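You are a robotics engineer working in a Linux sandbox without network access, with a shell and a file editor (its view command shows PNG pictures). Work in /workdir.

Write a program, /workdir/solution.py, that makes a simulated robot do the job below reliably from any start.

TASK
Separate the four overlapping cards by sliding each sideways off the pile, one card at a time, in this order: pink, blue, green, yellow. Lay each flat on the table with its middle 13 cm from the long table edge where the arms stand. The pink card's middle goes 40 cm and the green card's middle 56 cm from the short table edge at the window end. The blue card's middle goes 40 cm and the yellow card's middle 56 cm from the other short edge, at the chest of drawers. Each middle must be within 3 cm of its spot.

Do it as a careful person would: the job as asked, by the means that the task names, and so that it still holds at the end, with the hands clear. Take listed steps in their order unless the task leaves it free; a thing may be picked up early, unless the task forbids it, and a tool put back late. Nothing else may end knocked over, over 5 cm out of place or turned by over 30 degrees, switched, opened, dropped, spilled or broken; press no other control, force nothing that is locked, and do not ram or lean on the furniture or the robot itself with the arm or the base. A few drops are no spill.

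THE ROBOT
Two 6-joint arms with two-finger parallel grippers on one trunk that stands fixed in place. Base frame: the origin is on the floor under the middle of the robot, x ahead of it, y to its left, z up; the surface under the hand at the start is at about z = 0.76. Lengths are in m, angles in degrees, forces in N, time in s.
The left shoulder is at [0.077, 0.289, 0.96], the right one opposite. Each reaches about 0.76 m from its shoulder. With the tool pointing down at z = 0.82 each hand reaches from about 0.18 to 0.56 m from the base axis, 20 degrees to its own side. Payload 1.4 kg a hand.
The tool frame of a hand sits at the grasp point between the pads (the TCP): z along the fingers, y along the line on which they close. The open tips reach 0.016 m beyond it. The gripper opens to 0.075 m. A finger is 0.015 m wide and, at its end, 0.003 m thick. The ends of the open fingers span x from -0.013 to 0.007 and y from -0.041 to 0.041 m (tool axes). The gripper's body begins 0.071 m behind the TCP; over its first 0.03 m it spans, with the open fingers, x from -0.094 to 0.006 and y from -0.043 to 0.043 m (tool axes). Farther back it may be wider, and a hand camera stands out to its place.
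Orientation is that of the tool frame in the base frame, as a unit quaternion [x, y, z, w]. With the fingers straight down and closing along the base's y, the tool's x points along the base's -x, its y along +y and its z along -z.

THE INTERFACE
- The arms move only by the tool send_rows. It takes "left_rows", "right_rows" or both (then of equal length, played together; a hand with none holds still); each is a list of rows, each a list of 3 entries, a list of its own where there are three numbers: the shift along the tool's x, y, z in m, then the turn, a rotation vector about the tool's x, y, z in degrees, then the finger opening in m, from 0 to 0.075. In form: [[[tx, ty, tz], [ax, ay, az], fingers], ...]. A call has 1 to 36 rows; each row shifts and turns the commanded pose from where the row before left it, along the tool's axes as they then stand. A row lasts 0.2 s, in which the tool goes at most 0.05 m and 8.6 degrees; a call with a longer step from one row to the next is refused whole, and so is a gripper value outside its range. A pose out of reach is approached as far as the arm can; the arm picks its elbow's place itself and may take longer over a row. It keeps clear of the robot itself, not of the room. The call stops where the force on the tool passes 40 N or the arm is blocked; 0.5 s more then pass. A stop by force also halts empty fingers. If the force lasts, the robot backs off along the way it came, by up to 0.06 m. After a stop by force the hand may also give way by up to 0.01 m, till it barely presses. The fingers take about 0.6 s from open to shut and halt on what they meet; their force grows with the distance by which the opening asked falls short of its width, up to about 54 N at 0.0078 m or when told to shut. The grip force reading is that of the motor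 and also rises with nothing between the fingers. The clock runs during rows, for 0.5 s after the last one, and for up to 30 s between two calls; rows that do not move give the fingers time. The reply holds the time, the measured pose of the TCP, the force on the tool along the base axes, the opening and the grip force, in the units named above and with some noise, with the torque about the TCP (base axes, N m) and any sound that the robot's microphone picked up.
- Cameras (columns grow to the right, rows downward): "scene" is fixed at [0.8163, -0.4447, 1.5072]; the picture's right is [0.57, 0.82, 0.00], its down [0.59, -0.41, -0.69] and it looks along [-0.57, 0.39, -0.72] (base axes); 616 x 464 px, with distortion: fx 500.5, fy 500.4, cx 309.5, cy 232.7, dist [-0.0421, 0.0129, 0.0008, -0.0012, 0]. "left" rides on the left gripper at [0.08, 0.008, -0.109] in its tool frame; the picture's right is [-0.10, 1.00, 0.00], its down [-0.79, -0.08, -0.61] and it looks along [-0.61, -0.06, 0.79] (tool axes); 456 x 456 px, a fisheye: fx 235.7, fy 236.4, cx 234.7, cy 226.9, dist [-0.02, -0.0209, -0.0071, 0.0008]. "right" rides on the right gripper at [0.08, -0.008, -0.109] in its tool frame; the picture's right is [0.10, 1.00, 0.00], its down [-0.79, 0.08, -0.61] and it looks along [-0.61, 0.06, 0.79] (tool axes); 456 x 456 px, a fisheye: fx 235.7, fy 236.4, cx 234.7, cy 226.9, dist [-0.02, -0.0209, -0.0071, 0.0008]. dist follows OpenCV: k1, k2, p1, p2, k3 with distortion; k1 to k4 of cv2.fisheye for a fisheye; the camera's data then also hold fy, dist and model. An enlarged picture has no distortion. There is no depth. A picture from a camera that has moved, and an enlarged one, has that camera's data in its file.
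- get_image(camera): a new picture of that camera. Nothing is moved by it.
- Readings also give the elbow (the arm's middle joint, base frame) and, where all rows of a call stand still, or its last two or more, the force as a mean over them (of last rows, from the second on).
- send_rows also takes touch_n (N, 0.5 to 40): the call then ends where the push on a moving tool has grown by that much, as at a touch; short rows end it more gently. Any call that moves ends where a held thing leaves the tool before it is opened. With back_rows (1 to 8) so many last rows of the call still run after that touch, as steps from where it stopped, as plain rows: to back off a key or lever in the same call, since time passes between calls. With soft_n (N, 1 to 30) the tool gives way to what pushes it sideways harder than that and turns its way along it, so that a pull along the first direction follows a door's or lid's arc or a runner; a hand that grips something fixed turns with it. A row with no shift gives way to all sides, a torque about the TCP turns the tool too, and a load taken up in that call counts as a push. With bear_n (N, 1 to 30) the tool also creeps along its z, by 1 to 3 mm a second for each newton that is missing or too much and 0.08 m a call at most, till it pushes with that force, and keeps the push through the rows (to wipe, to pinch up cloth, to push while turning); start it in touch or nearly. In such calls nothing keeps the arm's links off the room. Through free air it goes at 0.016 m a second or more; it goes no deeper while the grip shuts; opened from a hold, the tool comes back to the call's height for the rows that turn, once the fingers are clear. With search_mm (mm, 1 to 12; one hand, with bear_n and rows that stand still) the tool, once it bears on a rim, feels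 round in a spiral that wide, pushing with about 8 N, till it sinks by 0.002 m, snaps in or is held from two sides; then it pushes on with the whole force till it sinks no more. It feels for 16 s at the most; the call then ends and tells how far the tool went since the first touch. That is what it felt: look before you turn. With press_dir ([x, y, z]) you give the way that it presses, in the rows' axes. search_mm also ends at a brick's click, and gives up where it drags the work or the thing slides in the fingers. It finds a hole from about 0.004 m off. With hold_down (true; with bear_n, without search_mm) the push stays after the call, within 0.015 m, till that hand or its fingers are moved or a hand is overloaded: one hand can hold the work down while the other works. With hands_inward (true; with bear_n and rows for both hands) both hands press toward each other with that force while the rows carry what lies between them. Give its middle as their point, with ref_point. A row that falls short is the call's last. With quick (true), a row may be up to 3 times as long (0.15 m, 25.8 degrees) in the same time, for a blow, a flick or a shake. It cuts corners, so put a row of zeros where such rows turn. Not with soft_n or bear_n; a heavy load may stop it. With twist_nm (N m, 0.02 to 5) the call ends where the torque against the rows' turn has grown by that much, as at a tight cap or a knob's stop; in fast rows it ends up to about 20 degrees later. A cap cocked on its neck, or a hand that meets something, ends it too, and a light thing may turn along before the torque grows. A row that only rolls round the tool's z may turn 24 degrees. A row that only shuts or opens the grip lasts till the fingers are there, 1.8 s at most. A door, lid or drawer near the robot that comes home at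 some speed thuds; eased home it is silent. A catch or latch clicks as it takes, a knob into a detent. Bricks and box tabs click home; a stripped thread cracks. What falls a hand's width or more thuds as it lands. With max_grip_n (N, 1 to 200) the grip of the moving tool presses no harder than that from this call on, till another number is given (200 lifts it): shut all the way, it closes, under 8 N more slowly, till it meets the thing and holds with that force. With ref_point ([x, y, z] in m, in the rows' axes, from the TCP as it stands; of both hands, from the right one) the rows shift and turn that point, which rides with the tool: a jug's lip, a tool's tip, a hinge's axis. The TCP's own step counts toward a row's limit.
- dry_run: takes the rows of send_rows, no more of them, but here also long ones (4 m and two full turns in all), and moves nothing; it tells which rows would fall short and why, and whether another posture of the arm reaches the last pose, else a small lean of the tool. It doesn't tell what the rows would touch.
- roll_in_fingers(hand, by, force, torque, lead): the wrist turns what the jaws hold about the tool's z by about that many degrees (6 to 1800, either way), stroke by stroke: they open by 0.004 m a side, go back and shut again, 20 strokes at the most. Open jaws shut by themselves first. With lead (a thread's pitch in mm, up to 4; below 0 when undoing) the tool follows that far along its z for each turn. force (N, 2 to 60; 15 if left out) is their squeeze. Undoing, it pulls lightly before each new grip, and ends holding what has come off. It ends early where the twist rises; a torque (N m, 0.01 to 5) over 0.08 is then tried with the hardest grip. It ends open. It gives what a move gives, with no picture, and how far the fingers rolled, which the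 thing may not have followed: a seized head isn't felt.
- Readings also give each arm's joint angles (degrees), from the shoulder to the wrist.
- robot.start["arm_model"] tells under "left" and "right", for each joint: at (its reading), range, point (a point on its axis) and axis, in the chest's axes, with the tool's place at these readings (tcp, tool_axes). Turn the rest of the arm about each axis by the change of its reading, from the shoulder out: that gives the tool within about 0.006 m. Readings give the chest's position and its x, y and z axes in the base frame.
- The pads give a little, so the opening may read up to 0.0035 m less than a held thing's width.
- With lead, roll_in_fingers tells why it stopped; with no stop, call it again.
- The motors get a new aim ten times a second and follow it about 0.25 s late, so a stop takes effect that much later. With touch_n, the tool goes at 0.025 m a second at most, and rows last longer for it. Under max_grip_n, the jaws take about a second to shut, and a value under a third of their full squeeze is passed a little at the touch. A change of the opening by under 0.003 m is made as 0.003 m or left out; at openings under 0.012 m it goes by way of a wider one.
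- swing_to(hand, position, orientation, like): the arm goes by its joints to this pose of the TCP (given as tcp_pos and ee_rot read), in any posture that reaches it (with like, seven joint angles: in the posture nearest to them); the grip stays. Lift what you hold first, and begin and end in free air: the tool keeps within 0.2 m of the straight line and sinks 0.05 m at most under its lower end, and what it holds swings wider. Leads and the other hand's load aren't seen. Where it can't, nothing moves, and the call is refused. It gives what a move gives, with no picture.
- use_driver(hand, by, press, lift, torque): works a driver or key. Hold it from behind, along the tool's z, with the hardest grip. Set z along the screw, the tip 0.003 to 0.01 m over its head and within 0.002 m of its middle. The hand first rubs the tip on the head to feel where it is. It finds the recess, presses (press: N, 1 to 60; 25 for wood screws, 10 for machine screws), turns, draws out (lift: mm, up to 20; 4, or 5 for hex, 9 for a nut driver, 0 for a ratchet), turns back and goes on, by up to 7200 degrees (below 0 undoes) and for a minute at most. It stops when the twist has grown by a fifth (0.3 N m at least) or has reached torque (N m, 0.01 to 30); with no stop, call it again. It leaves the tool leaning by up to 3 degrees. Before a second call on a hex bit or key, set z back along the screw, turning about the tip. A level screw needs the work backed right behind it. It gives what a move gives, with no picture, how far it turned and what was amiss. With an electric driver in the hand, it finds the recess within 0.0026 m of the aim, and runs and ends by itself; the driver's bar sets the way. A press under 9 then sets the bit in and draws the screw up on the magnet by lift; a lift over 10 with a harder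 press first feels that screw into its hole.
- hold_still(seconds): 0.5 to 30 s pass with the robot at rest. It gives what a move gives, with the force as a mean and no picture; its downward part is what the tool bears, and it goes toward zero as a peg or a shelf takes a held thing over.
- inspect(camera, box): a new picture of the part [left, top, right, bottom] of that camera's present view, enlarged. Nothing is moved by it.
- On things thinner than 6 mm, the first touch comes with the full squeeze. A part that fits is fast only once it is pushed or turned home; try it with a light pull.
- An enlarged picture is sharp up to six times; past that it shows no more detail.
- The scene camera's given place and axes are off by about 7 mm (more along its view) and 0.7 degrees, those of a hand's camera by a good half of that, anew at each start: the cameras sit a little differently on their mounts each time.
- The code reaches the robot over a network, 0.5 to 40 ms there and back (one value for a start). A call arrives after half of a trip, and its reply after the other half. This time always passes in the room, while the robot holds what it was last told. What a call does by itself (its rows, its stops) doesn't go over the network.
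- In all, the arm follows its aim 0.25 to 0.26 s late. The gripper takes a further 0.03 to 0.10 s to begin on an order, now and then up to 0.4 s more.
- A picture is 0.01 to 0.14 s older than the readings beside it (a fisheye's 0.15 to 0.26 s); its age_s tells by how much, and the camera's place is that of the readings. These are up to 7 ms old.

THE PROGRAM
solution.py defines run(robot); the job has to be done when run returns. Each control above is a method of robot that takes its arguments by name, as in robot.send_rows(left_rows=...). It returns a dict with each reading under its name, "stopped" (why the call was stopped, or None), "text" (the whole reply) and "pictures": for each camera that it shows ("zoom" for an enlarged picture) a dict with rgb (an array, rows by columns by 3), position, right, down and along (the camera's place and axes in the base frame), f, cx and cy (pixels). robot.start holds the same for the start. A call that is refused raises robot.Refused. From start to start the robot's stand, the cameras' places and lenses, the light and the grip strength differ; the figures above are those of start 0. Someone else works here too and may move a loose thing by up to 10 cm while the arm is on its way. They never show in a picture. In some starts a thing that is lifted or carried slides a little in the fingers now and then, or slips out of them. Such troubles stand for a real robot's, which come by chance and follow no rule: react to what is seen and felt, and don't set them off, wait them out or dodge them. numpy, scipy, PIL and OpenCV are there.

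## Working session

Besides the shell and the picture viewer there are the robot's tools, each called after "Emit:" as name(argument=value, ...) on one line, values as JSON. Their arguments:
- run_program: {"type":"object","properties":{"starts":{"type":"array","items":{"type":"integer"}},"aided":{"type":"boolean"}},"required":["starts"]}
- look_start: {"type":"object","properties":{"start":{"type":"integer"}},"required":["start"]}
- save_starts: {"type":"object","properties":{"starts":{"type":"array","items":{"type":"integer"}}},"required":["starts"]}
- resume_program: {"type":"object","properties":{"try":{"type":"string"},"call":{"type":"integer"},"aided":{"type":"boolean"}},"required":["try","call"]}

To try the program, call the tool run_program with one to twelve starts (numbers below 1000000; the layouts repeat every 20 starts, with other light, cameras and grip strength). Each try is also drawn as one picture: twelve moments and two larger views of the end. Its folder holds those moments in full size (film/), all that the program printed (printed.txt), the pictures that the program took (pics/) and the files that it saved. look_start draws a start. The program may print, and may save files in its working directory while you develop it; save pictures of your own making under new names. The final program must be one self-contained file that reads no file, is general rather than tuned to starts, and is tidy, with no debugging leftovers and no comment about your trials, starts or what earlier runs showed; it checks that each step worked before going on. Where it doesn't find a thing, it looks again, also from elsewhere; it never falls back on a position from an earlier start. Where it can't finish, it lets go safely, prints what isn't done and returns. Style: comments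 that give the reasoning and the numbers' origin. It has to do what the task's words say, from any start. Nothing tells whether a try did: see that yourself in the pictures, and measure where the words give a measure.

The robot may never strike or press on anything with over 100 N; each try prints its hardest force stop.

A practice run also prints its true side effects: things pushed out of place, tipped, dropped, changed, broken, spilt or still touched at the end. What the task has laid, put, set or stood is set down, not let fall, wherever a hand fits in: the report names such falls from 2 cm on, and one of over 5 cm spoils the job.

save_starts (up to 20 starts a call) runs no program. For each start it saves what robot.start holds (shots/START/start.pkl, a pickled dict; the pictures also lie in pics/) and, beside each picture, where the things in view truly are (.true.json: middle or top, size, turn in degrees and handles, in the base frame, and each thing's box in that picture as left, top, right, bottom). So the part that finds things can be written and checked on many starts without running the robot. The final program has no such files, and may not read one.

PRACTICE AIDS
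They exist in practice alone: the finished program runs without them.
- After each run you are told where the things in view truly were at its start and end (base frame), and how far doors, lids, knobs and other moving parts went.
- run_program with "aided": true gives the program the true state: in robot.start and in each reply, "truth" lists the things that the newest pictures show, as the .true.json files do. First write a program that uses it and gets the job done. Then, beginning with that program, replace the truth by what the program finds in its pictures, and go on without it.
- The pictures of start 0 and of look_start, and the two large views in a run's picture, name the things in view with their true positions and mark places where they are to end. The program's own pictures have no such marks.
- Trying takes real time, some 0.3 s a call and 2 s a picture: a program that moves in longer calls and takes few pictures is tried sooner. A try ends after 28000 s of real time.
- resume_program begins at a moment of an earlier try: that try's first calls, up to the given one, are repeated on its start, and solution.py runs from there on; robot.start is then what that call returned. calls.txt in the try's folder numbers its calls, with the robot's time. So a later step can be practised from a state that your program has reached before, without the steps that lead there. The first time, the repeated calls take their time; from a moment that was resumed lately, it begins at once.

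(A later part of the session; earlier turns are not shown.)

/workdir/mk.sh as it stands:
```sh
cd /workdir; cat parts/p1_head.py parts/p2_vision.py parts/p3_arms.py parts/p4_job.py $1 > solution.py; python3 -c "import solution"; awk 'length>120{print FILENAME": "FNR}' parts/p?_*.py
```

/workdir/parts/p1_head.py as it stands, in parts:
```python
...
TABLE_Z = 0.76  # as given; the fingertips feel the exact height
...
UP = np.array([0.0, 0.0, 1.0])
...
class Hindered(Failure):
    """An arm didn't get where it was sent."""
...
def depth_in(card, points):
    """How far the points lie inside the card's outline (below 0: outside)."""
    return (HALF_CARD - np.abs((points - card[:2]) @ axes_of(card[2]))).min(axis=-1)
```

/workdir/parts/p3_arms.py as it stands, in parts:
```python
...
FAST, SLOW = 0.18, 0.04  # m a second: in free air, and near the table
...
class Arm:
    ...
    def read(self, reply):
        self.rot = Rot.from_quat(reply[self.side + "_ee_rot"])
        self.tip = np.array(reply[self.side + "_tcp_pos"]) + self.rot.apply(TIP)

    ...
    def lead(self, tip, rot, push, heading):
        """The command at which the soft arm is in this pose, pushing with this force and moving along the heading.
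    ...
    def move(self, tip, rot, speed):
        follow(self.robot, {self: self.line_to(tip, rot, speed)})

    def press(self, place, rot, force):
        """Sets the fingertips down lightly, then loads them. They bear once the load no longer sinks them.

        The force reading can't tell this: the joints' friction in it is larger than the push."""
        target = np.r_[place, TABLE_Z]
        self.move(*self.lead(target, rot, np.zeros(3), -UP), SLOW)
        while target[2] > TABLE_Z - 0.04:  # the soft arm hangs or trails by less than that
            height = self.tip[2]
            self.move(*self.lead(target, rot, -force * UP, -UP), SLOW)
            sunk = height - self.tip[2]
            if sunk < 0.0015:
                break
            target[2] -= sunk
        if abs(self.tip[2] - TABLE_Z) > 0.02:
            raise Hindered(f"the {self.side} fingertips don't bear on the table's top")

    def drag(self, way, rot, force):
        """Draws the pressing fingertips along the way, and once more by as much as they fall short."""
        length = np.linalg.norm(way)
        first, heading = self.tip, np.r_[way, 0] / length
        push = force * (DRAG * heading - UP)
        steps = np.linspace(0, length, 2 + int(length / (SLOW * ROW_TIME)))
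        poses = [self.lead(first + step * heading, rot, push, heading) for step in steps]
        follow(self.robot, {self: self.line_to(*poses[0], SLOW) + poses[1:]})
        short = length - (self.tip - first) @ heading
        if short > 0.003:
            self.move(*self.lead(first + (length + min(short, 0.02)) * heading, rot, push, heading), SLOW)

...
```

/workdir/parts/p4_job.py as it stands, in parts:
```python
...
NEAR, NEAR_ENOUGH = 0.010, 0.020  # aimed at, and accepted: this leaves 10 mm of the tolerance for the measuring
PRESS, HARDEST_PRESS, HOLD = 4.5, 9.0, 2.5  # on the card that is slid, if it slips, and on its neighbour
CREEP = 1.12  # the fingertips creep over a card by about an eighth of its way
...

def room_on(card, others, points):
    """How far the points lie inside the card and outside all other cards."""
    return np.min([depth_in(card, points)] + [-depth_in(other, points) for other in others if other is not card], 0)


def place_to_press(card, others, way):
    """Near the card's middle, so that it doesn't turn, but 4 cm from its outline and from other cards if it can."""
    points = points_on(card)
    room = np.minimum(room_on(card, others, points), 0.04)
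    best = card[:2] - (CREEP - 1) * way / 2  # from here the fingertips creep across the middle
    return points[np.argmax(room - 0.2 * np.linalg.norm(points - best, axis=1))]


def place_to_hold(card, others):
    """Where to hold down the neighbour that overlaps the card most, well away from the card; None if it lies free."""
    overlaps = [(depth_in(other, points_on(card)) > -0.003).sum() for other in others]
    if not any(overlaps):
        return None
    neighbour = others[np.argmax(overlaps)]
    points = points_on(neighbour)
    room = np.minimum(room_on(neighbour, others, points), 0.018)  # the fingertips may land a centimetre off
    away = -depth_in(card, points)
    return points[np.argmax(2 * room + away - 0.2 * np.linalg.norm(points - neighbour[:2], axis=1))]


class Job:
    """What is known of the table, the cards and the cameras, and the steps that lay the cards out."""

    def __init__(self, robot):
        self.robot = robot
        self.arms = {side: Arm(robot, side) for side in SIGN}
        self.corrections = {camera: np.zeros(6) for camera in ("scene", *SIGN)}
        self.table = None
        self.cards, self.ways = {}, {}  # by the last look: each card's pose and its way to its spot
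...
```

Emit:
run_program(starts=[7,3,4,5,10,11,13,17], aided=true)

```text
start 7: the program ran to its end; ended at 245 s after 123 calls; force stops 0; side effects: none; picture: runs/011_start7/film.png
truly, at the start (base frame, m): blank card middle [0.49, 0.08, 0.76], turned -90.0 degrees; front table strip top [0.495, -0.05, 0.76], turned -90.0 degrees; blank card middle [0.49, -0.175, 0.761], turned -90.0 degrees; blank card middle [0.51, -0.005, 0.761], turned -90.0 degrees; blank card middle [0.51, -0.09, 0.761], turned -90.0 degrees
truly, at the end (base frame, m): blank card middle [0.492, 0.328, 0.76], turned -87.0 degrees; front table strip top [0.495, -0.05, 0.76], turned -90.0 degrees; blank card middle [0.491, -0.42, 0.76], turned -95.0 degrees; blank card middle [0.495, 0.173, 0.76], turned -93.0 degrees; blank card middle [0.495, -0.27, 0.76], turned -93.0 degrees; label strip middle [0.642, -0.487, 0.76], its own corners [[0.645, -0.451, 0.761], [0.63, -0.522, 0.761], [0.639, -0.524, 0.761], [0.654, -0.452, 0.761]], 100% lying open; label strip middle [0.674, -0.502, 0.761], its own corners [[0.665, -0.468, 0.762], [0.674, -0.537, 0.762], [0.683, -0.536, 0.762], [0.674, -0.467, 0.762]], 100% lying open; label strip middle [0.702, -0.491, 0.761], its own corners [[0.703, -0.456, 0.762], [0.692, -0.525, 0.763], [0.701, -0.526, 0.763], [0.712, -0.457, 0.762]], 100% lying open; adhesive clip middle [0.681, -0.648, 0.765], turned -10.0 degrees; blank card middle [0.75, 0.465, 0.76], turned -86.0 degrees; label strip middle [0.73, -0.513, 0.76], its own corners [[0.716, -0.478, 0.761], [0.735, -0.551, 0.761], [0.743, -0.548, 0.761], [0.725, -0.476, 0.761]], 100% lying open; clip tray middle [0.695, -0.65, 0.768], turned -90.0 degrees; label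 strip middle [0.762, -0.506, 0.761], its own corners [[0.741, -0.475, 0.761], [0.775, -0.542, 0.761], [0.783, -0.537, 0.761], [0.749, -0.471, 0.761]], 100% lying open; blank card middle [0.74, 0.615, 0.76], turned -97.0 degrees
truly, parts that move: first lower clip tongue turns from 0 (shut) to 28 (open) degrees: -0 at the start, -0 to -0 on the way, -0 at the end; loose clip tongue turns from 0 (shut) to 28 (open) degrees: -0 at the start, -0 to -0 on the way, -0 at the end; loose clip tongue turns from 0 (shut) to 28 (open) degrees: -0 at the start, -0 to -0 on the way, -0 at the end; loose clip tongue turns from 0 (shut) to 28 (open) degrees: -0 at the start, -0 to -0 on the way, -0 at the end; loose clip tongue turns from 0 (shut) to 28 (open) degrees: -0 at the start, -0 to -0 on the way, -0 at the end
Done: the pink card is 0.6 cm from its spot.
Done: the blue card is 1.1 cm from its spot.
Done: the green card is 0.1 cm from its spot.
Done: the yellow card is 0.1 cm from its spot.
TRUE ERR p -3 -2|b -4 10|g 0 3|y 0 0

start 3: the program ran to its end; ended at 232 s after 125 calls; force stops 0; side effects: none; picture: runs/011_start3/film.png
truly, at the start (base frame, m): blank card middle [0.44, 0.13, 0.76], turned -90.0 degrees; front table strip top [0.445, 0.0, 0.76], turned -90.0 degrees; blank card middle [0.44, -0.125, 0.761], turned -90.0 degrees; blank card middle [0.46, 0.045, 0.761], turned -90.0 degrees; blank card middle [0.46, -0.04, 0.761], turned -90.0 degrees; blending brush middle [0.725, -0.179, 0.772], turned 9.0 degrees; label strip middle [0.592, -0.437, 0.76], its own corners [[0.595, -0.4, 0.761], [0.58, -0.472, 0.761], [0.589, -0.474, 0.761], [0.604, -0.402, 0.761]], 100% lying open; blending brush middle [0.728, -0.244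, 0.772], turned -1.0 degrees; blending brush middle [0.737, -0.21, 0.772], turned -5.0 degrees; blending brush middle [0.726, -0.273, 0.772], turned 1.0 degrees; blending brush middle [0.729, -0.303, 0.772], turned 5.0 degrees; blending brush middle [0.772, -0.055, 0.781], turned -1.0 degrees; label strip middle [0.624, -0.452, 0.761], its own corners [[0.615, -0.418, 0.762], [0.624, -0.487, 0.762], [0.633, -0.486, 0.762], [0.624, -0.417, 0.762]], 100% lying open
truly, at the end (base frame, m): blank card middle [0.446, 0.381, 0.76], turned -86.0 degrees; front table strip top [0.445, 0.0, 0.76], turned -90.0 degrees; blank card middle [0.446, -0.377, 0.76], turned -88.0 degrees; blank card middle [0.447, 0.22, 0.76], turned -94.0 degrees; blank card middle [0.449, -0.227, 0.76], turned -92.0 degrees; label strip middle [0.592, -0.437, 0.76], its own corners [[0.595, -0.4, 0.761], [0.58, -0.472, 0.761], [0.589, -0.474, 0.761], [0.604, -0.402, 0.761]], 100% lying open; label strip middle [0.624, -0.452, 0.761], its own corners [[0.615, -0.418, 0.762], [0.624, -0.487, 0.762], [0.633, -0.486, 0.762], [0.624, -0.417, 0.762]], 100% lying open; label strip middle [0.652, -0.441, 0.761], its own corners [[0.653, -0.406, 0.762], [0.642, -0.475, 0.763], [0.651, -0.476, 0.763], [0.662, -0.407, 0.762]], 100% lying open; adhesive clip middle [0.631, -0.598, 0.765], turned -10.0 degrees; label strip middle [0.68, -0.463, 0.76], its own corners [[0.666, -0.428, 0.761], [0.685, -0.501, 0.761], [0.693, -0.498, 0.761], [0.675, -0.426, 0.761]], 100% lying open; adhesive clip middle [0.657, -0.568, 0.765], turned -78.0 degrees; clip tray middle [0.645, -0.6, 0.768], turned -90.0 degrees; blank card middle [0.7, 0.515, 0.76], turned -86.0 degrees; label strip middle [0.712, -0.456, 0.761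], its own corners [[0.691, -0.425, 0.761], [0.725, -0.492, 0.761], [0.733, -0.487, 0.761], [0.699, -0.421, 0.761]], 100% lying open; blending brush middle [0.722, -0.329, 0.772], turned 4.0 degrees; label strip middle [0.758, -0.486, 0.761], its own corners [[0.763, -0.453, 0.763], [0.745, -0.517, 0.763], [0.753, -0.519, 0.763], [0.771, -0.456, 0.763]], 100% lying open
truly, parts that move: fifth lower clip tongue turns from 0 (shut) to 28 (open) degrees: -0 at the start, -0 to -0 on the way, -0 at the end; sixth lower clip tongue turns from 0 (shut) to 28 (open) degrees: -0 at the start, -0 to -0 on the way, -0 at the end; loose clip tongue turns from 0 (shut) to 28 (open) degrees: -0 at the start, -0 to -0 on the way, -0 at the end; loose clip tongue turns from 0 (shut) to 28 (open) degrees: -0 at the start, -0 to -0 on the way, -0 at the end; loose clip tongue turns from 0 (shut) to 28 (open) degrees: -0 at the start, -0 to -0 on the way, -0 at the end
Done: the pink card is 0.2 cm from its spot.
Done: the blue card is 0.0 cm from its spot.
Done: the green card is 0.1 cm from its spot.
Done: the yellow card is 1.0 cm from its spot.
TRUE ERR p 1 1|b 1 3|g 2 0|y 4 -7

start 4: the program ran to its end; ended at 238 s after 126 calls; force stops 0; side effects: none; picture: runs/011_start4/film.png
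truly, at the start (base frame, m): blank card middle [0.49, 0.13, 0.76], turned -90.0 degrees; front table strip top [0.495, 0.0, 0.76], turned -90.0 degrees; blank card middle [0.49, -0.125, 0.761], turned -90.0 degrees; blank card middle [0.51, 0.045, 0.761], turned -90.0 degrees; blank card middle [0.51, -0.04, 0.761], turned -90.0 degrees; label strip middle [0.642, -0.437, 0.76], its own corners [[0.645, -0.401, 0.761], [0.63, -0.472, 0.761], [0.639, -0.474, 0.761], [0.654, -0.402, 0.761]], 100% lying open
truly, at the end (base frame, m): blank card middle [0.495, 0.384, 0.76], turned -91.0 degrees; front table strip top [0.495, 0.0, 0.76], turned -90.0 degrees; blank card middle [0.496, -0.381, 0.76], turned -94.0 degrees; blank card middle [0.494, 0.218, 0.76], turned -85.0 degrees; blank card middle [0.499, -0.222, 0.76], turned -93.0 degrees; label strip middle [0.642, -0.437, 0.76], its own corners [[0.645, -0.401, 0.761], [0.63, -0.472, 0.761], [0.639, -0.474, 0.761], [0.654, -0.402, 0.761]], 100% lying open; label strip middle [0.674, -0.452, 0.761], its own corners [[0.665, -0.418, 0.762], [0.674, -0.487, 0.762], [0.683, -0.486, 0.762], [0.674, -0.417, 0.762]], 100% lying open; label strip middle [0.702, -0.441, 0.761], its own corners [[0.703, -0.406, 0.762], [0.692, -0.475, 0.763], [0.701, -0.476, 0.763], [0.712, -0.407, 0.762]], 100% lying open; adhesive clip middle [0.681, -0.598, 0.765], turned -10.0 degrees; label strip middle [0.73, -0.463, 0.76], its own corners [[0.716, -0.428, 0.761], [0.735, -0.501, 0.761], [0.743, -0.498, 0.761], [0.725, -0.426, 0.761]], 100% lying open; clip tray middle [0.695, -0.6, 0.768], turned -90.0 degrees; blank card middle [0.75, 0.515, 0.76], turned -86.0 degrees; label strip middle [0.762, -0.456, 0.761], its own corners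 [[0.741, -0.425, 0.761], [0.775, -0.492, 0.761], [0.783, -0.487, 0.761], [0.749, -0.421, 0.761]], 100% lying open; blending brush middle [0.772, -0.329, 0.772], turned 4.0 degrees; label strip middle [0.808, -0.486, 0.761], its own corners [[0.813, -0.453, 0.763], [0.795, -0.517, 0.763], [0.803, -0.519, 0.763], [0.821, -0.456, 0.763]], 100% lying open; blank card middle [0.74, 0.665, 0.76], turned -97.0 degrees
truly, parts that move: loose clip tongue turns from 0 (shut) to 28 (open) degrees: -0 at the start, -0 to -0 on the way, -0 at the end; loose clip tongue turns from 0 (shut) to 28 (open) degrees: -0 at the start, -0 to -0 on the way, -0 at the end; loose clip tongue turns from 0 (shut) to 28 (open) degrees: -0 at the start, -0 to -0 on the way, -0 at the end; loose clip tongue turns from 0 (shut) to 28 (open) degrees: -0 at the start, -0 to -0 on the way, -0 at the end
Done: the pink card is 0.5 cm from its spot.
Done: the blue card is 0.4 cm from its spot.
Done: the green card is 0.2 cm from its spot.
Done: the yellow card is 0.6 cm from its spot.
TRUE ERR p 0 4|b 1 -1|g -1 -2|y 4 -2

start 5: the program ran to its end; ended at 209 s after 110 calls; force stops 0; side effects: none; picture: runs/011_start5/film.png
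truly, at the start (base frame, m): blank card middle [0.49, 0.18, 0.76], turned -90.0 degrees; front table strip top [0.495, 0.05, 0.76], turned -90.0 degrees; blank card middle [0.49, -0.075, 0.761], turned -90.0 degrees; blank card middle [0.51, 0.095, 0.761], turned -90.0 degrees; blank card middle [0.51, 0.01, 0.761], turned -90.0 degrees
truly, at the end (base frame, m): blank card middle [0.495, 0.426, 0.76], turned -91.0 degrees; front table strip top [0.495, 0.05, 0.76], turned -90.0 degrees; blank card middle [0.492, -0.329, 0.76], turned -96.0 degrees; blank card middle [0.492, 0.269, 0.76], turned -84.0 degrees; blank card middle [0.494, -0.171, 0.76], turned -93.0 degrees; label strip middle [0.642, -0.387, 0.76], its own corners [[0.645, -0.351, 0.761], [0.63, -0.422, 0.761], [0.639, -0.424, 0.761], [0.654, -0.352, 0.761]], 100% lying open; label strip middle [0.674, -0.402, 0.761], its own corners [[0.665, -0.368, 0.762], [0.674, -0.437, 0.762], [0.683, -0.436, 0.762], [0.674, -0.367, 0.762]], 100% lying open; label strip middle [0.702, -0.391, 0.761], its own corners [[0.703, -0.356, 0.762], [0.692, -0.425, 0.763], [0.701, -0.426, 0.763], [0.712, -0.357, 0.762]], 100% lying open; adhesive clip middle [0.681, -0.548, 0.765], turned -10.0 degrees; adhesive clip middle [0.707, -0.518, 0.765], turned -78.0 degrees; clip tray middle [0.695, -0.55, 0.768], turned -90.0 degrees; adhesive clip middle [0.712, -0.551, 0.765], turned 5.0 degrees; adhesive clip middle [0.706, -0.58, 0.765], turned -110.0 degrees; blank card middle [0.75, 0.565, 0.76], turned -86.0 degrees; blending brush middle [0.772, -0.279, 0.772], turned 4.0 degrees; blending brush middle [0.779, -0.253, 0.772], turned 5.0 degrees
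truly, parts that move: third lower clip tongue turns from 0 (shut) to 28 (open) degrees: -0 at the start, -0 to -0 on the way, -0 at the end; second lower clip tongue turns from 0 (shut) to 28 (open) degrees: -0 at the start, -0 to -0 on the way, -0 at the end; first lower clip tongue turns from 0 (shut) to 28 (open) degrees: -0 at the start, -0 to -0 on the way, -0 at the end; loose clip tongue turns from 0 (shut) to 28 (open) degrees: -0 at the start, -0 to -0 on the way, -0 at the end; loose clip tongue turns from 0 (shut) to 28 (open) degrees: -0 at the start, -0 to -0 on the way, -0 at the end; loose clip tongue turns from 0 (shut) to 28 (open) degrees: -0 at the start, -0 to -0 on the way, -0 at the end
Done: the pink card is 0.4 cm from its spot.
Done: the blue card is 0.3 cm from its spot.
Done: the green card is 0.3 cm from its spot.
Done: the yellow card is 0.2 cm from its spot.
TRUE ERR p 0 -4|b -3 1|g -3 -1|y -1 -1

start 10: the program ran to its end; ended at 231 s after 124 calls; force stops 0; side effects: none; picture: runs/011_start10/film.png
truly, at the start (base frame, m): blank card middle [0.34, 0.13, 0.76], turned -90.0 degrees; front table strip top [0.345, 0.0, 0.76], turned -90.0 degrees; blank card middle [0.34, -0.125, 0.761], turned -90.0 degrees; blank card middle [0.36, 0.045, 0.761], turned -90.0 degrees; blank card middle [0.36, -0.04, 0.761], turned -90.0 degrees; blending brush middle [0.625, -0.179, 0.772], turned 9.0 degrees; blending brush middle [0.637, -0.21, 0.772], turned -5.0 degrees; blending brush middle [0.628, -0.244, 0.772], turned -1.0 degrees; blending brush middle [0.626, -0.273, 0.772], turned 1.0 degrees; blending brush middle [0.672, -0.055, 0.781], turned -1.0 degrees; blending brush middle [0.629, -0.303,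 0.772], turned 5.0 degrees; sixth lower clip tongue middle [0.704, -0.057, 0.776], turned to -0.0 degrees (shut 0.0, open 28.0); blending brush middle [0.679, -0.02, 0.781], turned 2.0 degrees; blending brush middle [0.622, -0.329, 0.772], turned 4.0 degrees; label strip middle [0.492, -0.437, 0.76], its own corners [[0.495, -0.4, 0.761], [0.48, -0.472, 0.761], [0.489, -0.474, 0.761], [0.504, -0.402, 0.761]], 100% lying open; label strip middle [0.524, -0.452, 0.761], its own corners [[0.515, -0.418, 0.762], [0.524, -0.487, 0.762], [0.533, -0.486, 0.762], [0.524, -0.417, 0.762]], 100% lying open
truly, at the end (base frame, m): blank card middle [0.346, 0.388, 0.76], turned -91.0 degrees; front table strip top [0.345, 0.0, 0.76], turned -90.0 degrees; blank card middle [0.35, -0.386, 0.76], turned -94.0 degrees; blank card middle [0.343, 0.223, 0.76], turned -85.0 degrees; blank card middle [0.344, -0.226, 0.76], turned -93.0 degrees; label strip middle [0.492, -0.437, 0.76], its own corners [[0.495, -0.4, 0.761], [0.48, -0.472, 0.761], [0.489, -0.474, 0.761], [0.504, -0.402, 0.761]], 100% lying open; label strip middle [0.524, -0.452, 0.761], its own corners [[0.515, -0.418, 0.762], [0.524, -0.487, 0.762], [0.533, -0.486, 0.762], [0.524, -0.417, 0.762]], 100% lying open; label strip middle [0.552, -0.441, 0.761], its own corners [[0.553, -0.406, 0.762], [0.542, -0.475, 0.763], [0.551, -0.476, 0.763], [0.562, -0.407, 0.762]], 100% lying open; adhesive clip middle [0.531, -0.598, 0.765], turned -10.0 degrees; label strip middle [0.58, -0.463, 0.76], its own corners [[0.566, -0.428, 0.761], [0.585, -0.501, 0.761], [0.593, -0.498, 0.761], [0.575, -0.426, 0.761]], 100% lying open; clip tray middle [0.545, -0.6, 0.768], turned -90.0 degrees; adhesive clip middle [0.562, -0.601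, 0.765], turned 5.0 degrees; label strip middle [0.612, -0.456, 0.761], its own corners [[0.591, -0.425, 0.761], [0.625, -0.492, 0.761], [0.633, -0.487, 0.761], [0.599, -0.421, 0.761]], 100% lying open; blank card middle [0.6, 0.515, 0.76], turned -86.0 degrees; blending brush middle [0.622, -0.329, 0.772], turned 4.0 degrees; label strip middle [0.658, -0.486, 0.761], its own corners [[0.663, -0.453, 0.763], [0.645, -0.516, 0.763], [0.653, -0.519, 0.763], [0.671, -0.456, 0.763]], 100% lying open
truly, parts that move: sixth lower clip tongue turns from 0 (shut) to 28 (open) degrees: -0 at the start, -0 to -0 on the way, -0 at the end; loose clip tongue turns from 0 (shut) to 28 (open) degrees: -0 at the start, -0 to -0 on the way, -0 at the end; loose clip tongue turns from 0 (shut) to 28 (open) degrees: -0 at the start, -0 to -0 on the way, -0 at the end; loose clip tongue turns from 0 (shut) to 28 (open) degrees: -0 at the start, -0 to -0 on the way, -0 at the end; loose clip tongue turns from 0 (shut) to 28 (open) degrees: -0 at the start, -0 to -0 on the way, -0 at the end
Done: the pink card is 0.9 cm from its spot.
Done: the blue card is 1.1 cm from its spot.
Done: the green card is 0.5 cm from its spot.
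Done: the yellow card is 0.9 cm from its spot.
TRUE ERR p 1 8|b 5 -6|g -2 3|y -1 -6

start 11: the program ran to its end; ended at 286 s after 146 calls; force stops 0; side effects: none; picture: runs/011_start11/film.png
truly, at the start (base frame, m): blank card middle [0.44, 0.13, 0.76], turned -90.0 degrees; front table strip top [0.445, 0.0, 0.76], turned -90.0 degrees; blank card middle [0.44, -0.125, 0.761], turned -90.0 degrees; blank card middle [0.46, 0.045, 0.761], turned -90.0 degrees; blank card middle [0.46, -0.04, 0.761], turned -90.0 degrees; label strip middle [0.592, -0.437, 0.76], its own corners [[0.595, -0.4, 0.761], [0.58, -0.472, 0.761], [0.589, -0.474, 0.761], [0.604, -0.402, 0.761]], 100% lying open; blending brush middle [0.725, -0.179, 0.772], turned 9.0 degrees; blending brush middle [0.728, -0.244, 0.772], turned -1.0 degrees; blending brush middle [0.737, -0.21, 0.772], turned -5.0 degrees; blending brush middle [0.726, -0.273, 0.772], turned 1.0 degrees; label strip middle [0.624, -0.452, 0.761], its own corners [[0.615, -0.418, 0.762], [0.624, -0.487, 0.762], [0.633, -0.486, 0.762], [0.624, -0.417, 0.762]], 100% lying open; blending brush middle [0.729, -0.303, 0.772], turned 5.0 degrees; label strip middle [0.652, -0.441, 0.761], its own corners [[0.653, -0.406, 0.762], [0.642, -0.475, 0.763], [0.651, -0.476, 0.763], [0.662, -0.407, 0.762]], 100% lying open; blending brush middle [0.722, -0.329, 0.772], turned 4.0 degrees
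truly, at the end (base frame, m): blank card middle [0.442, 0.385, 0.76], turned -91.0 degrees; front table strip top [0.445, 0.0, 0.76], turned -90.0 degrees; blank card middle [0.451, -0.384, 0.76], turned -93.0 degrees; blank card middle [0.44, 0.217, 0.76], turned -83.0 degrees; blank card middle [0.447, -0.221, 0.76], turned -94.0 degrees; label strip middle [0.592, -0.437, 0.76], its own corners [[0.595, -0.4, 0.761], [0.58, -0.472, 0.761], [0.589, -0.474, 0.761], [0.604, -0.402, 0.761]], 100% lying open; label strip middle [0.624, -0.452, 0.761], its own corners [[0.615, -0.418, 0.762], [0.624, -0.487, 0.762], [0.633, -0.486, 0.762], [0.624, -0.417, 0.762]], 100% lying open; label strip middle [0.652, -0.441, 0.761], its own corners [[0.653, -0.406, 0.762], [0.642, -0.475, 0.763], [0.651, -0.476, 0.763], [0.662, -0.407, 0.762]], 100% lying open; adhesive clip middle [0.631, -0.598, 0.765], turned -10.0 degrees; label strip middle [0.68, -0.463, 0.76], its own corners [[0.666, -0.428, 0.761], [0.685, -0.501, 0.761], [0.693, -0.498, 0.761], [0.675, -0.426, 0.761]], 100% lying open; adhesive clip middle [0.657, -0.568, 0.765], turned -78.0 degrees; clip tray middle [0.645, -0.6, 0.768], turned -90.0 degrees; blank card middle [0.7, 0.515, 0.76], turned -86.0 degrees; blending brush middle [0.722, -0.329, 0.772], turned 4.0 degrees; blending brush middle [0.744, -0.353, 0.772], turned 7.0 degrees; blending brush middle [0.729, -0.303, 0.772], turned 5.0 degrees
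truly, parts that move: first lower clip tongue turns from 0 (shut) to 28 (open) degrees: -0 at the start, -0 to -0 on the way, -0 at the end; loose clip tongue turns from 0 (shut) to 28 (open) degrees: -0 at the start, -0 to -0 on the way, -0 at the end; loose clip tongue turns from 0 (shut) to 28 (open) degrees: -0 at the start, -0 to -0 on the way, -0 at the end; loose clip tongue turns from 0 (shut) to 28 (open) degrees: -0 at the start, -0 to -0 on the way, -0 at the end; loose clip tongue turns from 0 (shut) to 28 (open) degrees: -0 at the start, -0 to -0 on the way, -0 at the end
Done: the pink card is 0.5 cm from its spot.
Done: the blue card is 0.8 cm from its spot.
Done: the green card is 0.8 cm from its spot.
Done: the yellow card is 0.3 cm from its spot.
TRUE ERR p -3 5|b 6 -4|g -5 -3|y 2 -1

start 13: the program ran to its end; ended at 246 s after 135 calls; force stops 0; side effects: none; picture: runs/011_start13/film.png
truly, at the start (base frame, m): blank card middle [0.49, 0.18, 0.76], turned -90.0 degrees; front table strip top [0.495, 0.05, 0.76], turned -90.0 degrees; blank card middle [0.49, -0.075, 0.761], turned -90.0 degrees; blank card middle [0.51, 0.095, 0.761], turned -90.0 degrees; blank card middle [0.51, 0.01, 0.761], turned -90.0 degrees
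truly, at the end (base frame, m): blank card middle [0.493, 0.42, 0.76], turned -91.0 degrees; front table strip top [0.495, 0.05, 0.76], turned -90.0 degrees; blank card middle [0.496, -0.327, 0.76], turned -93.0 degrees; blank card middle [0.489, 0.271, 0.76], turned -81.0 degrees; blank card middle [0.497, -0.167, 0.76], turned -93.0 degrees; label strip middle [0.642, -0.387, 0.76], its own corners [[0.645, -0.35, 0.761], [0.63, -0.422, 0.761], [0.639, -0.424, 0.761], [0.654, -0.352, 0.761]], 100% lying open; label strip middle [0.674, -0.402, 0.761], its own corners [[0.665, -0.368, 0.762], [0.674, -0.437, 0.762], [0.683, -0.436, 0.762], [0.674, -0.367, 0.762]], 100% lying open; label strip middle [0.702, -0.391, 0.761], its own corners [[0.703, -0.356, 0.762], [0.692, -0.425, 0.763], [0.701, -0.426, 0.763], [0.712, -0.357, 0.762]], 100% lying open; adhesive clip middle [0.681, -0.548, 0.765], turned -10.0 degrees; label strip middle [0.73, -0.413, 0.76], its own corners [[0.717, -0.378, 0.761], [0.735, -0.45, 0.761], [0.743, -0.448, 0.761], [0.725, -0.376, 0.761]], 100% lying open; adhesive clip middle [0.707, -0.518, 0.765], turned -78.0 degrees; clip tray middle [0.695, -0.55, 0.768], turned -90.0 degrees; label strip middle [0.762, -0.406, 0.761], its own corners [[0.741, -0.375, 0.761], [0.775, -0.441, 0.761], [0.783, -0.437, 0.761], [0.749, -0.371, 0.761]], 100% lying open; blank card middle [0.75, 0.565, 0.76], turned -86.0 degrees; blending brush middle [0.772, -0.279, 0.772], turned 4.0 degrees; blending brush middle [0.779, -0.253, 0.772], turned 5.0 degrees
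truly, parts that move: fourth lower clip tongue turns from 0 (shut) to 28 (open) degrees: -0 at the start, -0 to -0 on the way, -0 at the end; fifth lower clip tongue turns from 0 (shut) to 28 (open) degrees: -0 at the start, -0 to -0 on the way, -0 at the end; sixth lower clip tongue turns from 0 (shut) to 28 (open) degrees: -0 at the start, -0 to -0 on the way, -0 at the end; loose clip tongue turns from 0 (shut) to 28 (open) degrees: -0 at the start, -0 to -0 on the way, -0 at the end; loose clip tongue turns from 0 (shut) to 28 (open) degrees: -0 at the start, -0 to -0 on the way, -0 at the end; loose clip tongue turns from 0 (shut) to 28 (open) degrees: -0 at the start, -0 to -0 on the way, -0 at the end; loose clip tongue turns from 0 (shut) to 28 (open) degrees: -0 at the start, -0 to -0 on the way, -0 at the end
Done: the pink card is 0.8 cm from its spot.
Done: the blue card is 0.1 cm from its spot.
Done: the green card is 0.6 cm from its spot.
Done: the yellow card is 0.2 cm from its spot.
TRUE ERR p -2 -10|b 1 3|g -6 1|y 2 3

start 17: the program ran to its end; ended at 202 s after 108 calls; force stops 0; side effects: none; picture: runs/011_start17/film.png
truly, at the start (base frame, m): blank card middle [0.39, 0.18, 0.76], turned -90.0 degrees; front table strip top [0.395, 0.05, 0.76], turned -90.0 degrees; blank card middle [0.39, -0.075, 0.761], turned -90.0 degrees; blank card middle [0.41, 0.095, 0.761], turned -90.0 degrees; blank card middle [0.41, 0.01, 0.761], turned -90.0 degrees; label strip middle [0.542, -0.387, 0.76], its own corners [[0.545, -0.35, 0.761], [0.53, -0.422, 0.761], [0.539, -0.424, 0.761], [0.554, -0.352, 0.761]], 100% lying open; blending brush middle [0.675, -0.129, 0.772], turned 9.0 degrees; label strip middle [0.574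, -0.402, 0.761], its own corners [[0.565, -0.368, 0.762], [0.574, -0.437, 0.762], [0.583, -0.436, 0.762], [0.574, -0.367, 0.762]], 100% lying open; blending brush middle [0.678, -0.194, 0.772], turned -1.0 degrees; blending brush middle [0.716, 0.326, 0.772], turned -11.0 degrees; blending brush middle [0.676, -0.223, 0.772], turned 1.0 degrees; blending brush middle [0.687, -0.16, 0.772], turned -5.0 degrees; label strip middle [0.602, -0.391, 0.761], its own corners [[0.603, -0.356, 0.762], [0.592, -0.425, 0.763], [0.601, -0.426, 0.763], [0.612, -0.357, 0.762]], 100% lying open; blending brush middle [0.679, -0.253, 0.772], turned 5.0 degrees; blending brush middle [0.672, -0.279, 0.772], turned 4.0 degrees; blending brush middle [0.728, 0.369, 0.772], turned 8.0 degrees
truly, at the end (base frame, m): blank card middle [0.394, 0.429, 0.76], turned -87.0 degrees; front table strip top [0.395, 0.05, 0.76], turned -90.0 degrees; blank card middle [0.395, -0.326, 0.76], turned -90.0 degrees; blank card middle [0.391, 0.273, 0.76], turned -89.0 degrees; blank card middle [0.39, -0.171, 0.76], turned -90.0 degrees; label strip middle [0.542, -0.387, 0.76], its own corners [[0.545, -0.35, 0.761], [0.53, -0.422, 0.761], [0.539, -0.424, 0.761], [0.554, -0.352, 0.761]], 100% lying open; label strip middle [0.574, -0.402, 0.761], its own corners [[0.565, -0.368, 0.762], [0.574, -0.437, 0.762], [0.583, -0.436, 0.762], [0.574, -0.367, 0.762]], 100% lying open; label strip middle [0.602, -0.391, 0.761], its own corners [[0.603, -0.356, 0.762], [0.592, -0.425, 0.763], [0.601, -0.426, 0.763], [0.612, -0.357, 0.762]], 100% lying open; adhesive clip middle [0.581, -0.548, 0.765], turned -10.0 degrees; loose clip tongue middle [0.607, -0.517, 0.771], turned to -0.0 degrees (shut 0.0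, open 28.0); label strip middle [0.63, -0.413, 0.76], its own corners [[0.616, -0.378, 0.761], [0.635, -0.451, 0.761], [0.643, -0.448, 0.761], [0.625, -0.376, 0.761]], 100% lying open; adhesive clip middle [0.607, -0.518, 0.765], turned -78.0 degrees; clip tray middle [0.595, -0.55, 0.768], turned -90.0 degrees; adhesive clip middle [0.612, -0.551, 0.765], turned 5.0 degrees; blank card middle [0.65, 0.565, 0.76], turned -86.0 degrees; label strip middle [0.662, -0.406, 0.761], its own corners [[0.641, -0.375, 0.761], [0.675, -0.442, 0.761], [0.683, -0.437, 0.761], [0.649, -0.371, 0.761]], 100% lying open
truly, parts that move: loose clip tongue turns from 0 (shut) to 28 (open) degrees: -0 at the start, -0 to -0 on the way, -0 at the end; loose clip tongue turns from 0 (shut) to 28 (open) degrees: -0 at the start, -0 to -0 on the way, -0 at the end; loose clip tongue turns from 0 (shut) to 28 (open) degrees: -0 at the start, -0 to -0 on the way, -0 at the end; loose clip tongue turns from 0 (shut) to 28 (open) degrees: -0 at the start, -0 to -0 on the way, -0 at the end; loose clip tongue turns from 0 (shut) to 28 (open) degrees: -0 at the start, -0 to -0 on the way, -0 at the end
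Done: the pink card is 0.3 cm from its spot.
Done: the blue card is 0.2 cm from its spot.
Done: the green card is 0.5 cm from its spot.
Done: the yellow card is 0.6 cm from its spot.
TRUE ERR p -1 -1|b 0 4|g -4 3|y -5 -1
```

```bash
cd /workdir; cat > st.py <<'E'
import sys,glob,re,pickle,numpy as np
for d in sorted(glob.glob(sys.argv[1])):
    L=open(d+'/dev.txt').read().split('\n'); o=d[5:]
    for tag in('first','look','hover'):
        ls=[l for l in L if l.startswith(tag)]
        rel=[abs(int(x)) for l in ls for x in re.findall(r'-?\d+',l.split('rel')[1].split('abs')[0])]; ab=[abs(int(x)) for l in ls for x in re.findall(r'-?\d+',l.split('abs')[1])]
        miss=sum(4-len(re.findall('[pbgy] ',l.split('rel')[1].split('abs')[0])) for l in ls)
        o+=' | %s %d rel %d abs %d miss %d'%(tag,len(ls),max(rel+[0]),max(ab+[0]),miss)
    log=pickle.load(open(d+'/log.pkl','rb')); seq=''; side=0
    for a,b in zip(log,log[1:]):
        m={n:1000*np.linalg.norm((a['cards'][n]-b['cards'][n])[:2]) for n in a['cards']}; k=sorted(m,key=m.get)
        if m[k[-1]]>2: seq+='%s%d%s '%(k[-1][0],m[k[-1]],'' if a['tag']=='hover' else '!!'); side=max(side,m[k[-2]])
    F=[float(l.split(',')[-1][:-1]) for l in L if 'press' in l]
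    print(o,'|',seq,'| others %.0f mm, Fz %.0f..%.0f'%(side,min(F),max(F)),[l for l in open(d+'/printed.txt') if not l.startswith(('Done','TRUE'))])
E
python3 st.py 'runs/011*'; grep -h "press" runs/011*/dev.txt | sed 's/.*press \(.\)[a-z]* \([0-9.]*\).* z \(.*\) F.*/\2: \3/' | sort | uniq -c | awk '{printf "%s;", $0}' | tr -s ' '; echo; grep "drag\|press" runs/011_start11/dev.txt | cut -c1-100
```

```text
011_start10 | first 2 rel 6 abs 3 miss 0 | look 9 rel 5 abs 6 miss 0 | hover 8 rel 16 abs 9 miss 0 | p27 p76 p155 b71 b191 g70 g102 y188  | others 4 mm, Fz 6..12 []
011_start11 | first 2 rel 21 abs 23 miss 0 | look 10 rel 3 abs 4 miss 0 | hover 9 rel 13 abs 11 miss 0 | p5 p14 p76 p159 b67 b193 g59 g109 y178  | others 6 mm, Fz 7..15 []
011_start13 | first 2 rel 5 abs 3 miss 0 | look 10 rel 8 abs 5 miss 0 | hover 9 rel 12 abs 15 miss 5 | p64 p176 b75 b190 b12 g68 g108 y188 y11  | others 4 mm, Fz 6..9 []
011_start17 | first 2 rel 6 abs 2 miss 0 | look 8 rel 5 abs 5 miss 0 | hover 7 rel 14 abs 9 miss 0 | p63 p186 b69 b181 g66 g109 y183  | others 3 mm, Fz 9..12 []
011_start3 | first 2 rel 6 abs 6 miss 0 | look 10 rel 4 abs 7 miss 0 | hover 8 rel 21 abs 27 miss 2 | p61 p190 b71 b193 b12 g68!! g105 y189  | others 2 mm, Fz 6..10 []
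011_start4 | first 2 rel 8 abs 2 miss 0 | look 9 rel 6 abs 4 miss 0 | hover 8 rel 9 abs 9 miss 0 | p10 p67 p177 b72 b185 g66 g106 y181  | others 6 mm, Fz 6..11 []
011_start5 | first 2 rel 14 abs 5 miss 0 | look 8 rel 4 abs 4 miss 0 | hover 7 rel 9 abs 8 miss 0 | p69 p177 b68 b186 g68 g102 y182  | others 4 mm, Fz 7..11 []
011_start7 | first 2 rel 9 abs 6 miss 0 | look 9 rel 3 abs 5 miss 0 | hover 8 rel 8 abs 11 miss 0 | p59 p189 b71 b174 g68 g118 y169 y10  | others 15 mm, Fz 7..12 []
 1 2.5: -1 -1; 3 2.5: -1 -2; 1 2.5: -1 -2 -2; 1 2.5: -2 -3; 2 2.5: 0 -1; 4 2.5: 1 1; 1 2.5: 13 12; 2 2.5: 2 1; 2 2.5: 3 2; 1 2.5: 4 3; 3 2.5: 5 4; 1 2.5: 6 5; 1 2.5: 6 6; 2 2.5: 7 6; 1 2.5: 8 6; 2 2.5: 9 8; 5 4.5: -1 -1; 2 4.5: -1 -2; 6 4.5: 0 -1; 1 4.5: 0 -2; 1 4.5: 0 0; 8 4.5: 1 0; 1 4.5: 1 0 0; 3 4.5: 1 1; 1 4.5: 2 0; 1 4.5: 2 0 0; 9 4.5: 2 1; 3 4.5: 2 2; 1 4.5: 3 1 1; 5 4.5: 3 2; 1 4.5: 3 2 2; 1 4.5: 4 2; 1 4.5: 4 2 2; 2 4.5: 4 3; 1 4.5: 4 3 3; 1 4.5: 5 4; 1 4.5: 6 4 4; 1 4.5: 7 5 5; 1 4.5: 8 7 7; 2 6.3: 0 0; 1 6.3: 1 0; 1 6.3: 2 1; 1 6.3: 3 1 1; 1 8.819999999999999: 2 0 0; 1 8.819999999999999: 3 0 0;
  press right 2.5 -1 -2 z 1 1 F [-4.3, -2.8, 6.6]
  press left 4.5 -2 0 z 3 2 F [-1.9, 0.6, 9.4]
  drag 1 70 tiperr 1 1 0 F [3.0, -4.9, 4.4] cards p 0 4 0°
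  press right 2.5 -1 0 z 1 1 F [-0.3, -0.1, 7.1]
  press left 6.3 -1 1 z 3 1 1 F [-2.7, 1.9, 10.5]
  drag 1 70 tiperr 0 1 0 F [3.4, -5.8, 5.3] cards p -1 14 -2°|g -1 2 1°
  press right 2.5 -1 0 z 1 1 F [-4.2, -3.3, 7.3]
  press left 8.819999999999999 -3 1 z 3 0 0 F [-3.6, 1.0, 14.6]
  drag 1 70 tiperr -2 11 0 F [0.5, -3.6, 9.3] cards p -4 75 -4°
  press left 8.819999999999999 -3 1 z 2 0 0 F [-3.5, 0.7, 15.3]
  drag 6 155 tiperr -3 8 0 F [-3.5, -5.3, 9.9] cards p 4 159 -1°
  press left 2.5 4 1 z 9 8 F [-4.0, 3.3, 8.4]
  press right 4.5 -1 0 z 1 0 F [-1.8, -1.3, 9.4]
  drag 2 -70 tiperr -1 -1 0 F [2.1, 3.9, 2.8] cards b 1 -66 0°|y 0 -4 0°
  press right 4.5 -2 -1 z 0 -1 F [-1.5, -1.5, 9.6]
  drag 4 -190 tiperr 4 -4 0 F [-3.0, 3.6, 5.0] cards b 8 -193 -3°
  press right 2.5 -1 -3 z 0 -1 F [0.5, 0.1, 7.2]
  press left 4.5 -1 1 z 4 3 3 F [0.2, -0.3, 9.8]
  drag -7 70 tiperr 0 3 0 F [3.2, -3.1, 4.4] cards g -8 58 6°
  press left 4.5 1 2 z 3 2 F [-0.3, 0.0, 8.9]
  drag -10 114 tiperr -2 4 -1 F [4.3, -2.7, 3.3] cards g -14 108 7°
  press right 4.5 -1 -2 z 1 0 F [-1.5, -0.5, 9.3]
  drag -14 -176 tiperr 2 -3 -1 F [3.2, 3.2, 3.0] cards y -14 -178 -4°
```

```bash
cd /workdir && grep -H -B2 "drag.* -\?70 tip" runs/011*/dev.txt | grep -v '^--' | sed 's/runs.011_start//; s/.dev.txt.//; s/  */ /g; s/tiperr.*cards//; s/F \[.*, /F/' | paste - - - | grep -v "^11" | sed 's/\t[0-9]* / /g; s/press //g' | cut -c1-150; python3 - <<'E'
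import pickle,numpy as np
log=pickle.load(open('runs/011_start7/log.pkl','rb'))
for a,b in zip(log,log[1:]):
    d={n[0]:(1000*(b['cards'][n]-a['cards'][n])[:2]).round().tolist() for n in a['cards'] if np.abs(b['cards'][n]-a['cards'][n])[:2].max()>0.001}
    if d: print(d)
E
```

```text
10 right 2.5 -2 -2 z 0 -1 F6.2] left 4.5 -3 1 z 0 0 F9.2] drag 1 70  p 0 26 -3°|g 0 3 1°
10 right 2.5 -2 -2 z -1 -1 F5.8] left 6.3 -3 2 z 0 0 F11.5] drag 1 70  p 0 75 -4°
10 left 2.5 -2 2 z 3 2 F8.7] right 4.5 -4 -3 z -1 -1 F9.7] drag 2 -70  b 1 -71 -2°
10 right 2.5 -2 -3 z -1 -2 F6.3] left 4.5 -2 1 z 1 1 F9.5] drag -7 70  g -7 69 5°
13 right 2.5 1 -2 z -1 -2 -2 F6.6] left 4.5 -2 -1 z 2 0 0 F8.7] drag 1 70  p -2 62 -5°|g -1 2 1°
13 left 2.5 2 -2 z 6 5 F6.3] right 4.5 0 -1 z 0 -1 F7.5] drag 2 -70  b 3 -72 -1°
13 right 2.5 -1 -2 z -1 -2 F5.6] left 4.5 -2 0 z 3 2 2 F9.2] drag -8 70  g -11 67 6°
17 right 2.5 -1 -3 z 7 6 F9.3] left 4.5 -2 0 z 2 2 F10.2] drag 2 70  p -1 61 -1°|g 0 2 0°
17 left 2.5 -2 1 z 7 6 F9.2] right 4.5 -3 -3 z 2 2 F9.9] drag 1 -70  b 0 -69 2°
17 right 2.5 -1 -3 z 5 4 F9.7] left 4.5 -3 0 z 4 3 F9.9] drag -6 70  g -8 65 -2°
3 right 2.5 -1 -2 z -1 -2 F6.0] left 4.5 -1 1 z 1 0 F10.0] drag 2 70  p 2 60 1°|g 1 2 -1°
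3 left 2.5 0 0 z 4 3 F8.3] right 4.5 -2 0 z -1 -2 F7.6] drag 1 -70  b 2 -71 4°
3 right 2.5 -2 -2 z -2 -3 F5.8] left 4.5 -1 0 z 2 1 F8.7] drag -6 70  g -6 67 -6°
4 right 2.5 1 0 z 2 1 F7.0] left 4.5 -2 1 z 2 1 F8.5] drag 1 70  p 0 9 -1°|g 0 2 0°
4 right 2.5 1 -1 z 2 1 F6.4] left 6.3 -2 2 z 2 1 F10.7] drag 1 70  p 1 66 -5°
4 left 2.5 5 0 z 8 6 F7.6] right 4.5 -2 -1 z 1 0 F9.0] drag 2 -70  b 2 -68 -2°
5 right 2.5 5 1 z 9 8 F7.6] left 4.5 -4 2 z 2 1 F9.7] drag 2 70  p 0 67 -4°
5 left 2.5 0 1 z 5 4 F6.6] right 4.5 -1 -2 z 2 2 F8.2] drag 1 -70  b 0 -69 -2°
5 right 2.5 0 -1 z 5 4 F7.4] left 4.5 -4 1 z 3 1 1 F10.1] drag -7 70  g -8 68 5°
7 right 2.5 -2 0 z 6 6 F7.9] left 4.5 -1 0 z 4 2 2 F9.3] drag 2 70  p 2 59 0°
7 left 2.5 9 -4 z 13 12 F7.7] right 4.5 -3 1 z 2 1 F9.6] drag 1 -70  b -4 -65 -2°
{'g': [1.0, 1.0], 'p': [2.0, 59.0]}
{'p': [0.0, 189.0]}
{'b': [2.0, -71.0], 'y': [10.0, -8.0], 'g': [13.0, -8.0]}
{'b': [-1.0, -174.0]}
{'g': [-10.0, 68.0]}
{'g': [-19.0, 117.0]}
{'y': [-33.0, -166.0]}
{'y': [8.0, -6.0]}
```

```bash
cd /workdir && python3 - <<'E'
s=open('parts/p3_arms.py').read()
def rep(a,b):
    global s
    assert s.count(a)==1,a
    s=s.replace(a,b)
i,j=s.index('    def press('),s.index('    def drag(')
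s=s[:i]+'''    def press(self, place, rot, force):
        """Lowers the fingertips in steps of 5 mm till they stop following, and then bears down with the force.

        The force reading can't tell the touch: the joints' friction in it is larger than the push."""
        last_height = np.inf
        for z in TABLE_Z + np.arange(0.015, -0.036, -0.005):  # the fingers may hang low, or trail by 2 cm
            self.move(*self.lead(np.r_[place, z], rot, push=np.zeros(3), heading=-UP), SLOW)
            if last_height - self.tip[2] < 0.0015 and abs(self.tip[2] - TABLE_Z) < 0.025:
                self.move(*self.lead(self.tip, rot, push=-force * UP, heading=np.zeros(3)), SLOW)
                return
            last_height = self.tip[2]
        raise Hindered(f"the {self.side} fingertips don't bear on the table's top")

'''+s[j:]
open('parts/p3_arms.py','w').write(s)
s=open('parts/p4_job.py').read()
rep("4.5, 9.0, 2.5","5.5, 11.0, 3.0")
i,j=s.index('def room_on('),s.index('def place_to_press(')
s=s[:i]+s[j:]
rep("    room = np.minimum(room_on(card, others, points), 0.04)\n","    room = np.min([depth_in(card, points)] + [-depth_in(other, points) for other in others], axis=0).clip(max=0.04)\n")
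i,j=s.index('    room = np.minimum(room_on(neighbour'),s.index('class Job')
s=s[:i]+'''    # Near the overlap the hold would clamp a card that lies below. The fingertips may land a centimetre off.
    points = points[depth_in(neighbour, points) > 0.023]
    return points[np.argmax(-depth_in(card, points) - 0.2 * np.linalg.norm(points - neighbour[:2], axis=1))]


'''+s[j:]
open('parts/p4_job.py','w').write(s)
E
sh mk.sh parts/dev.py
```

```text
(no output)
```

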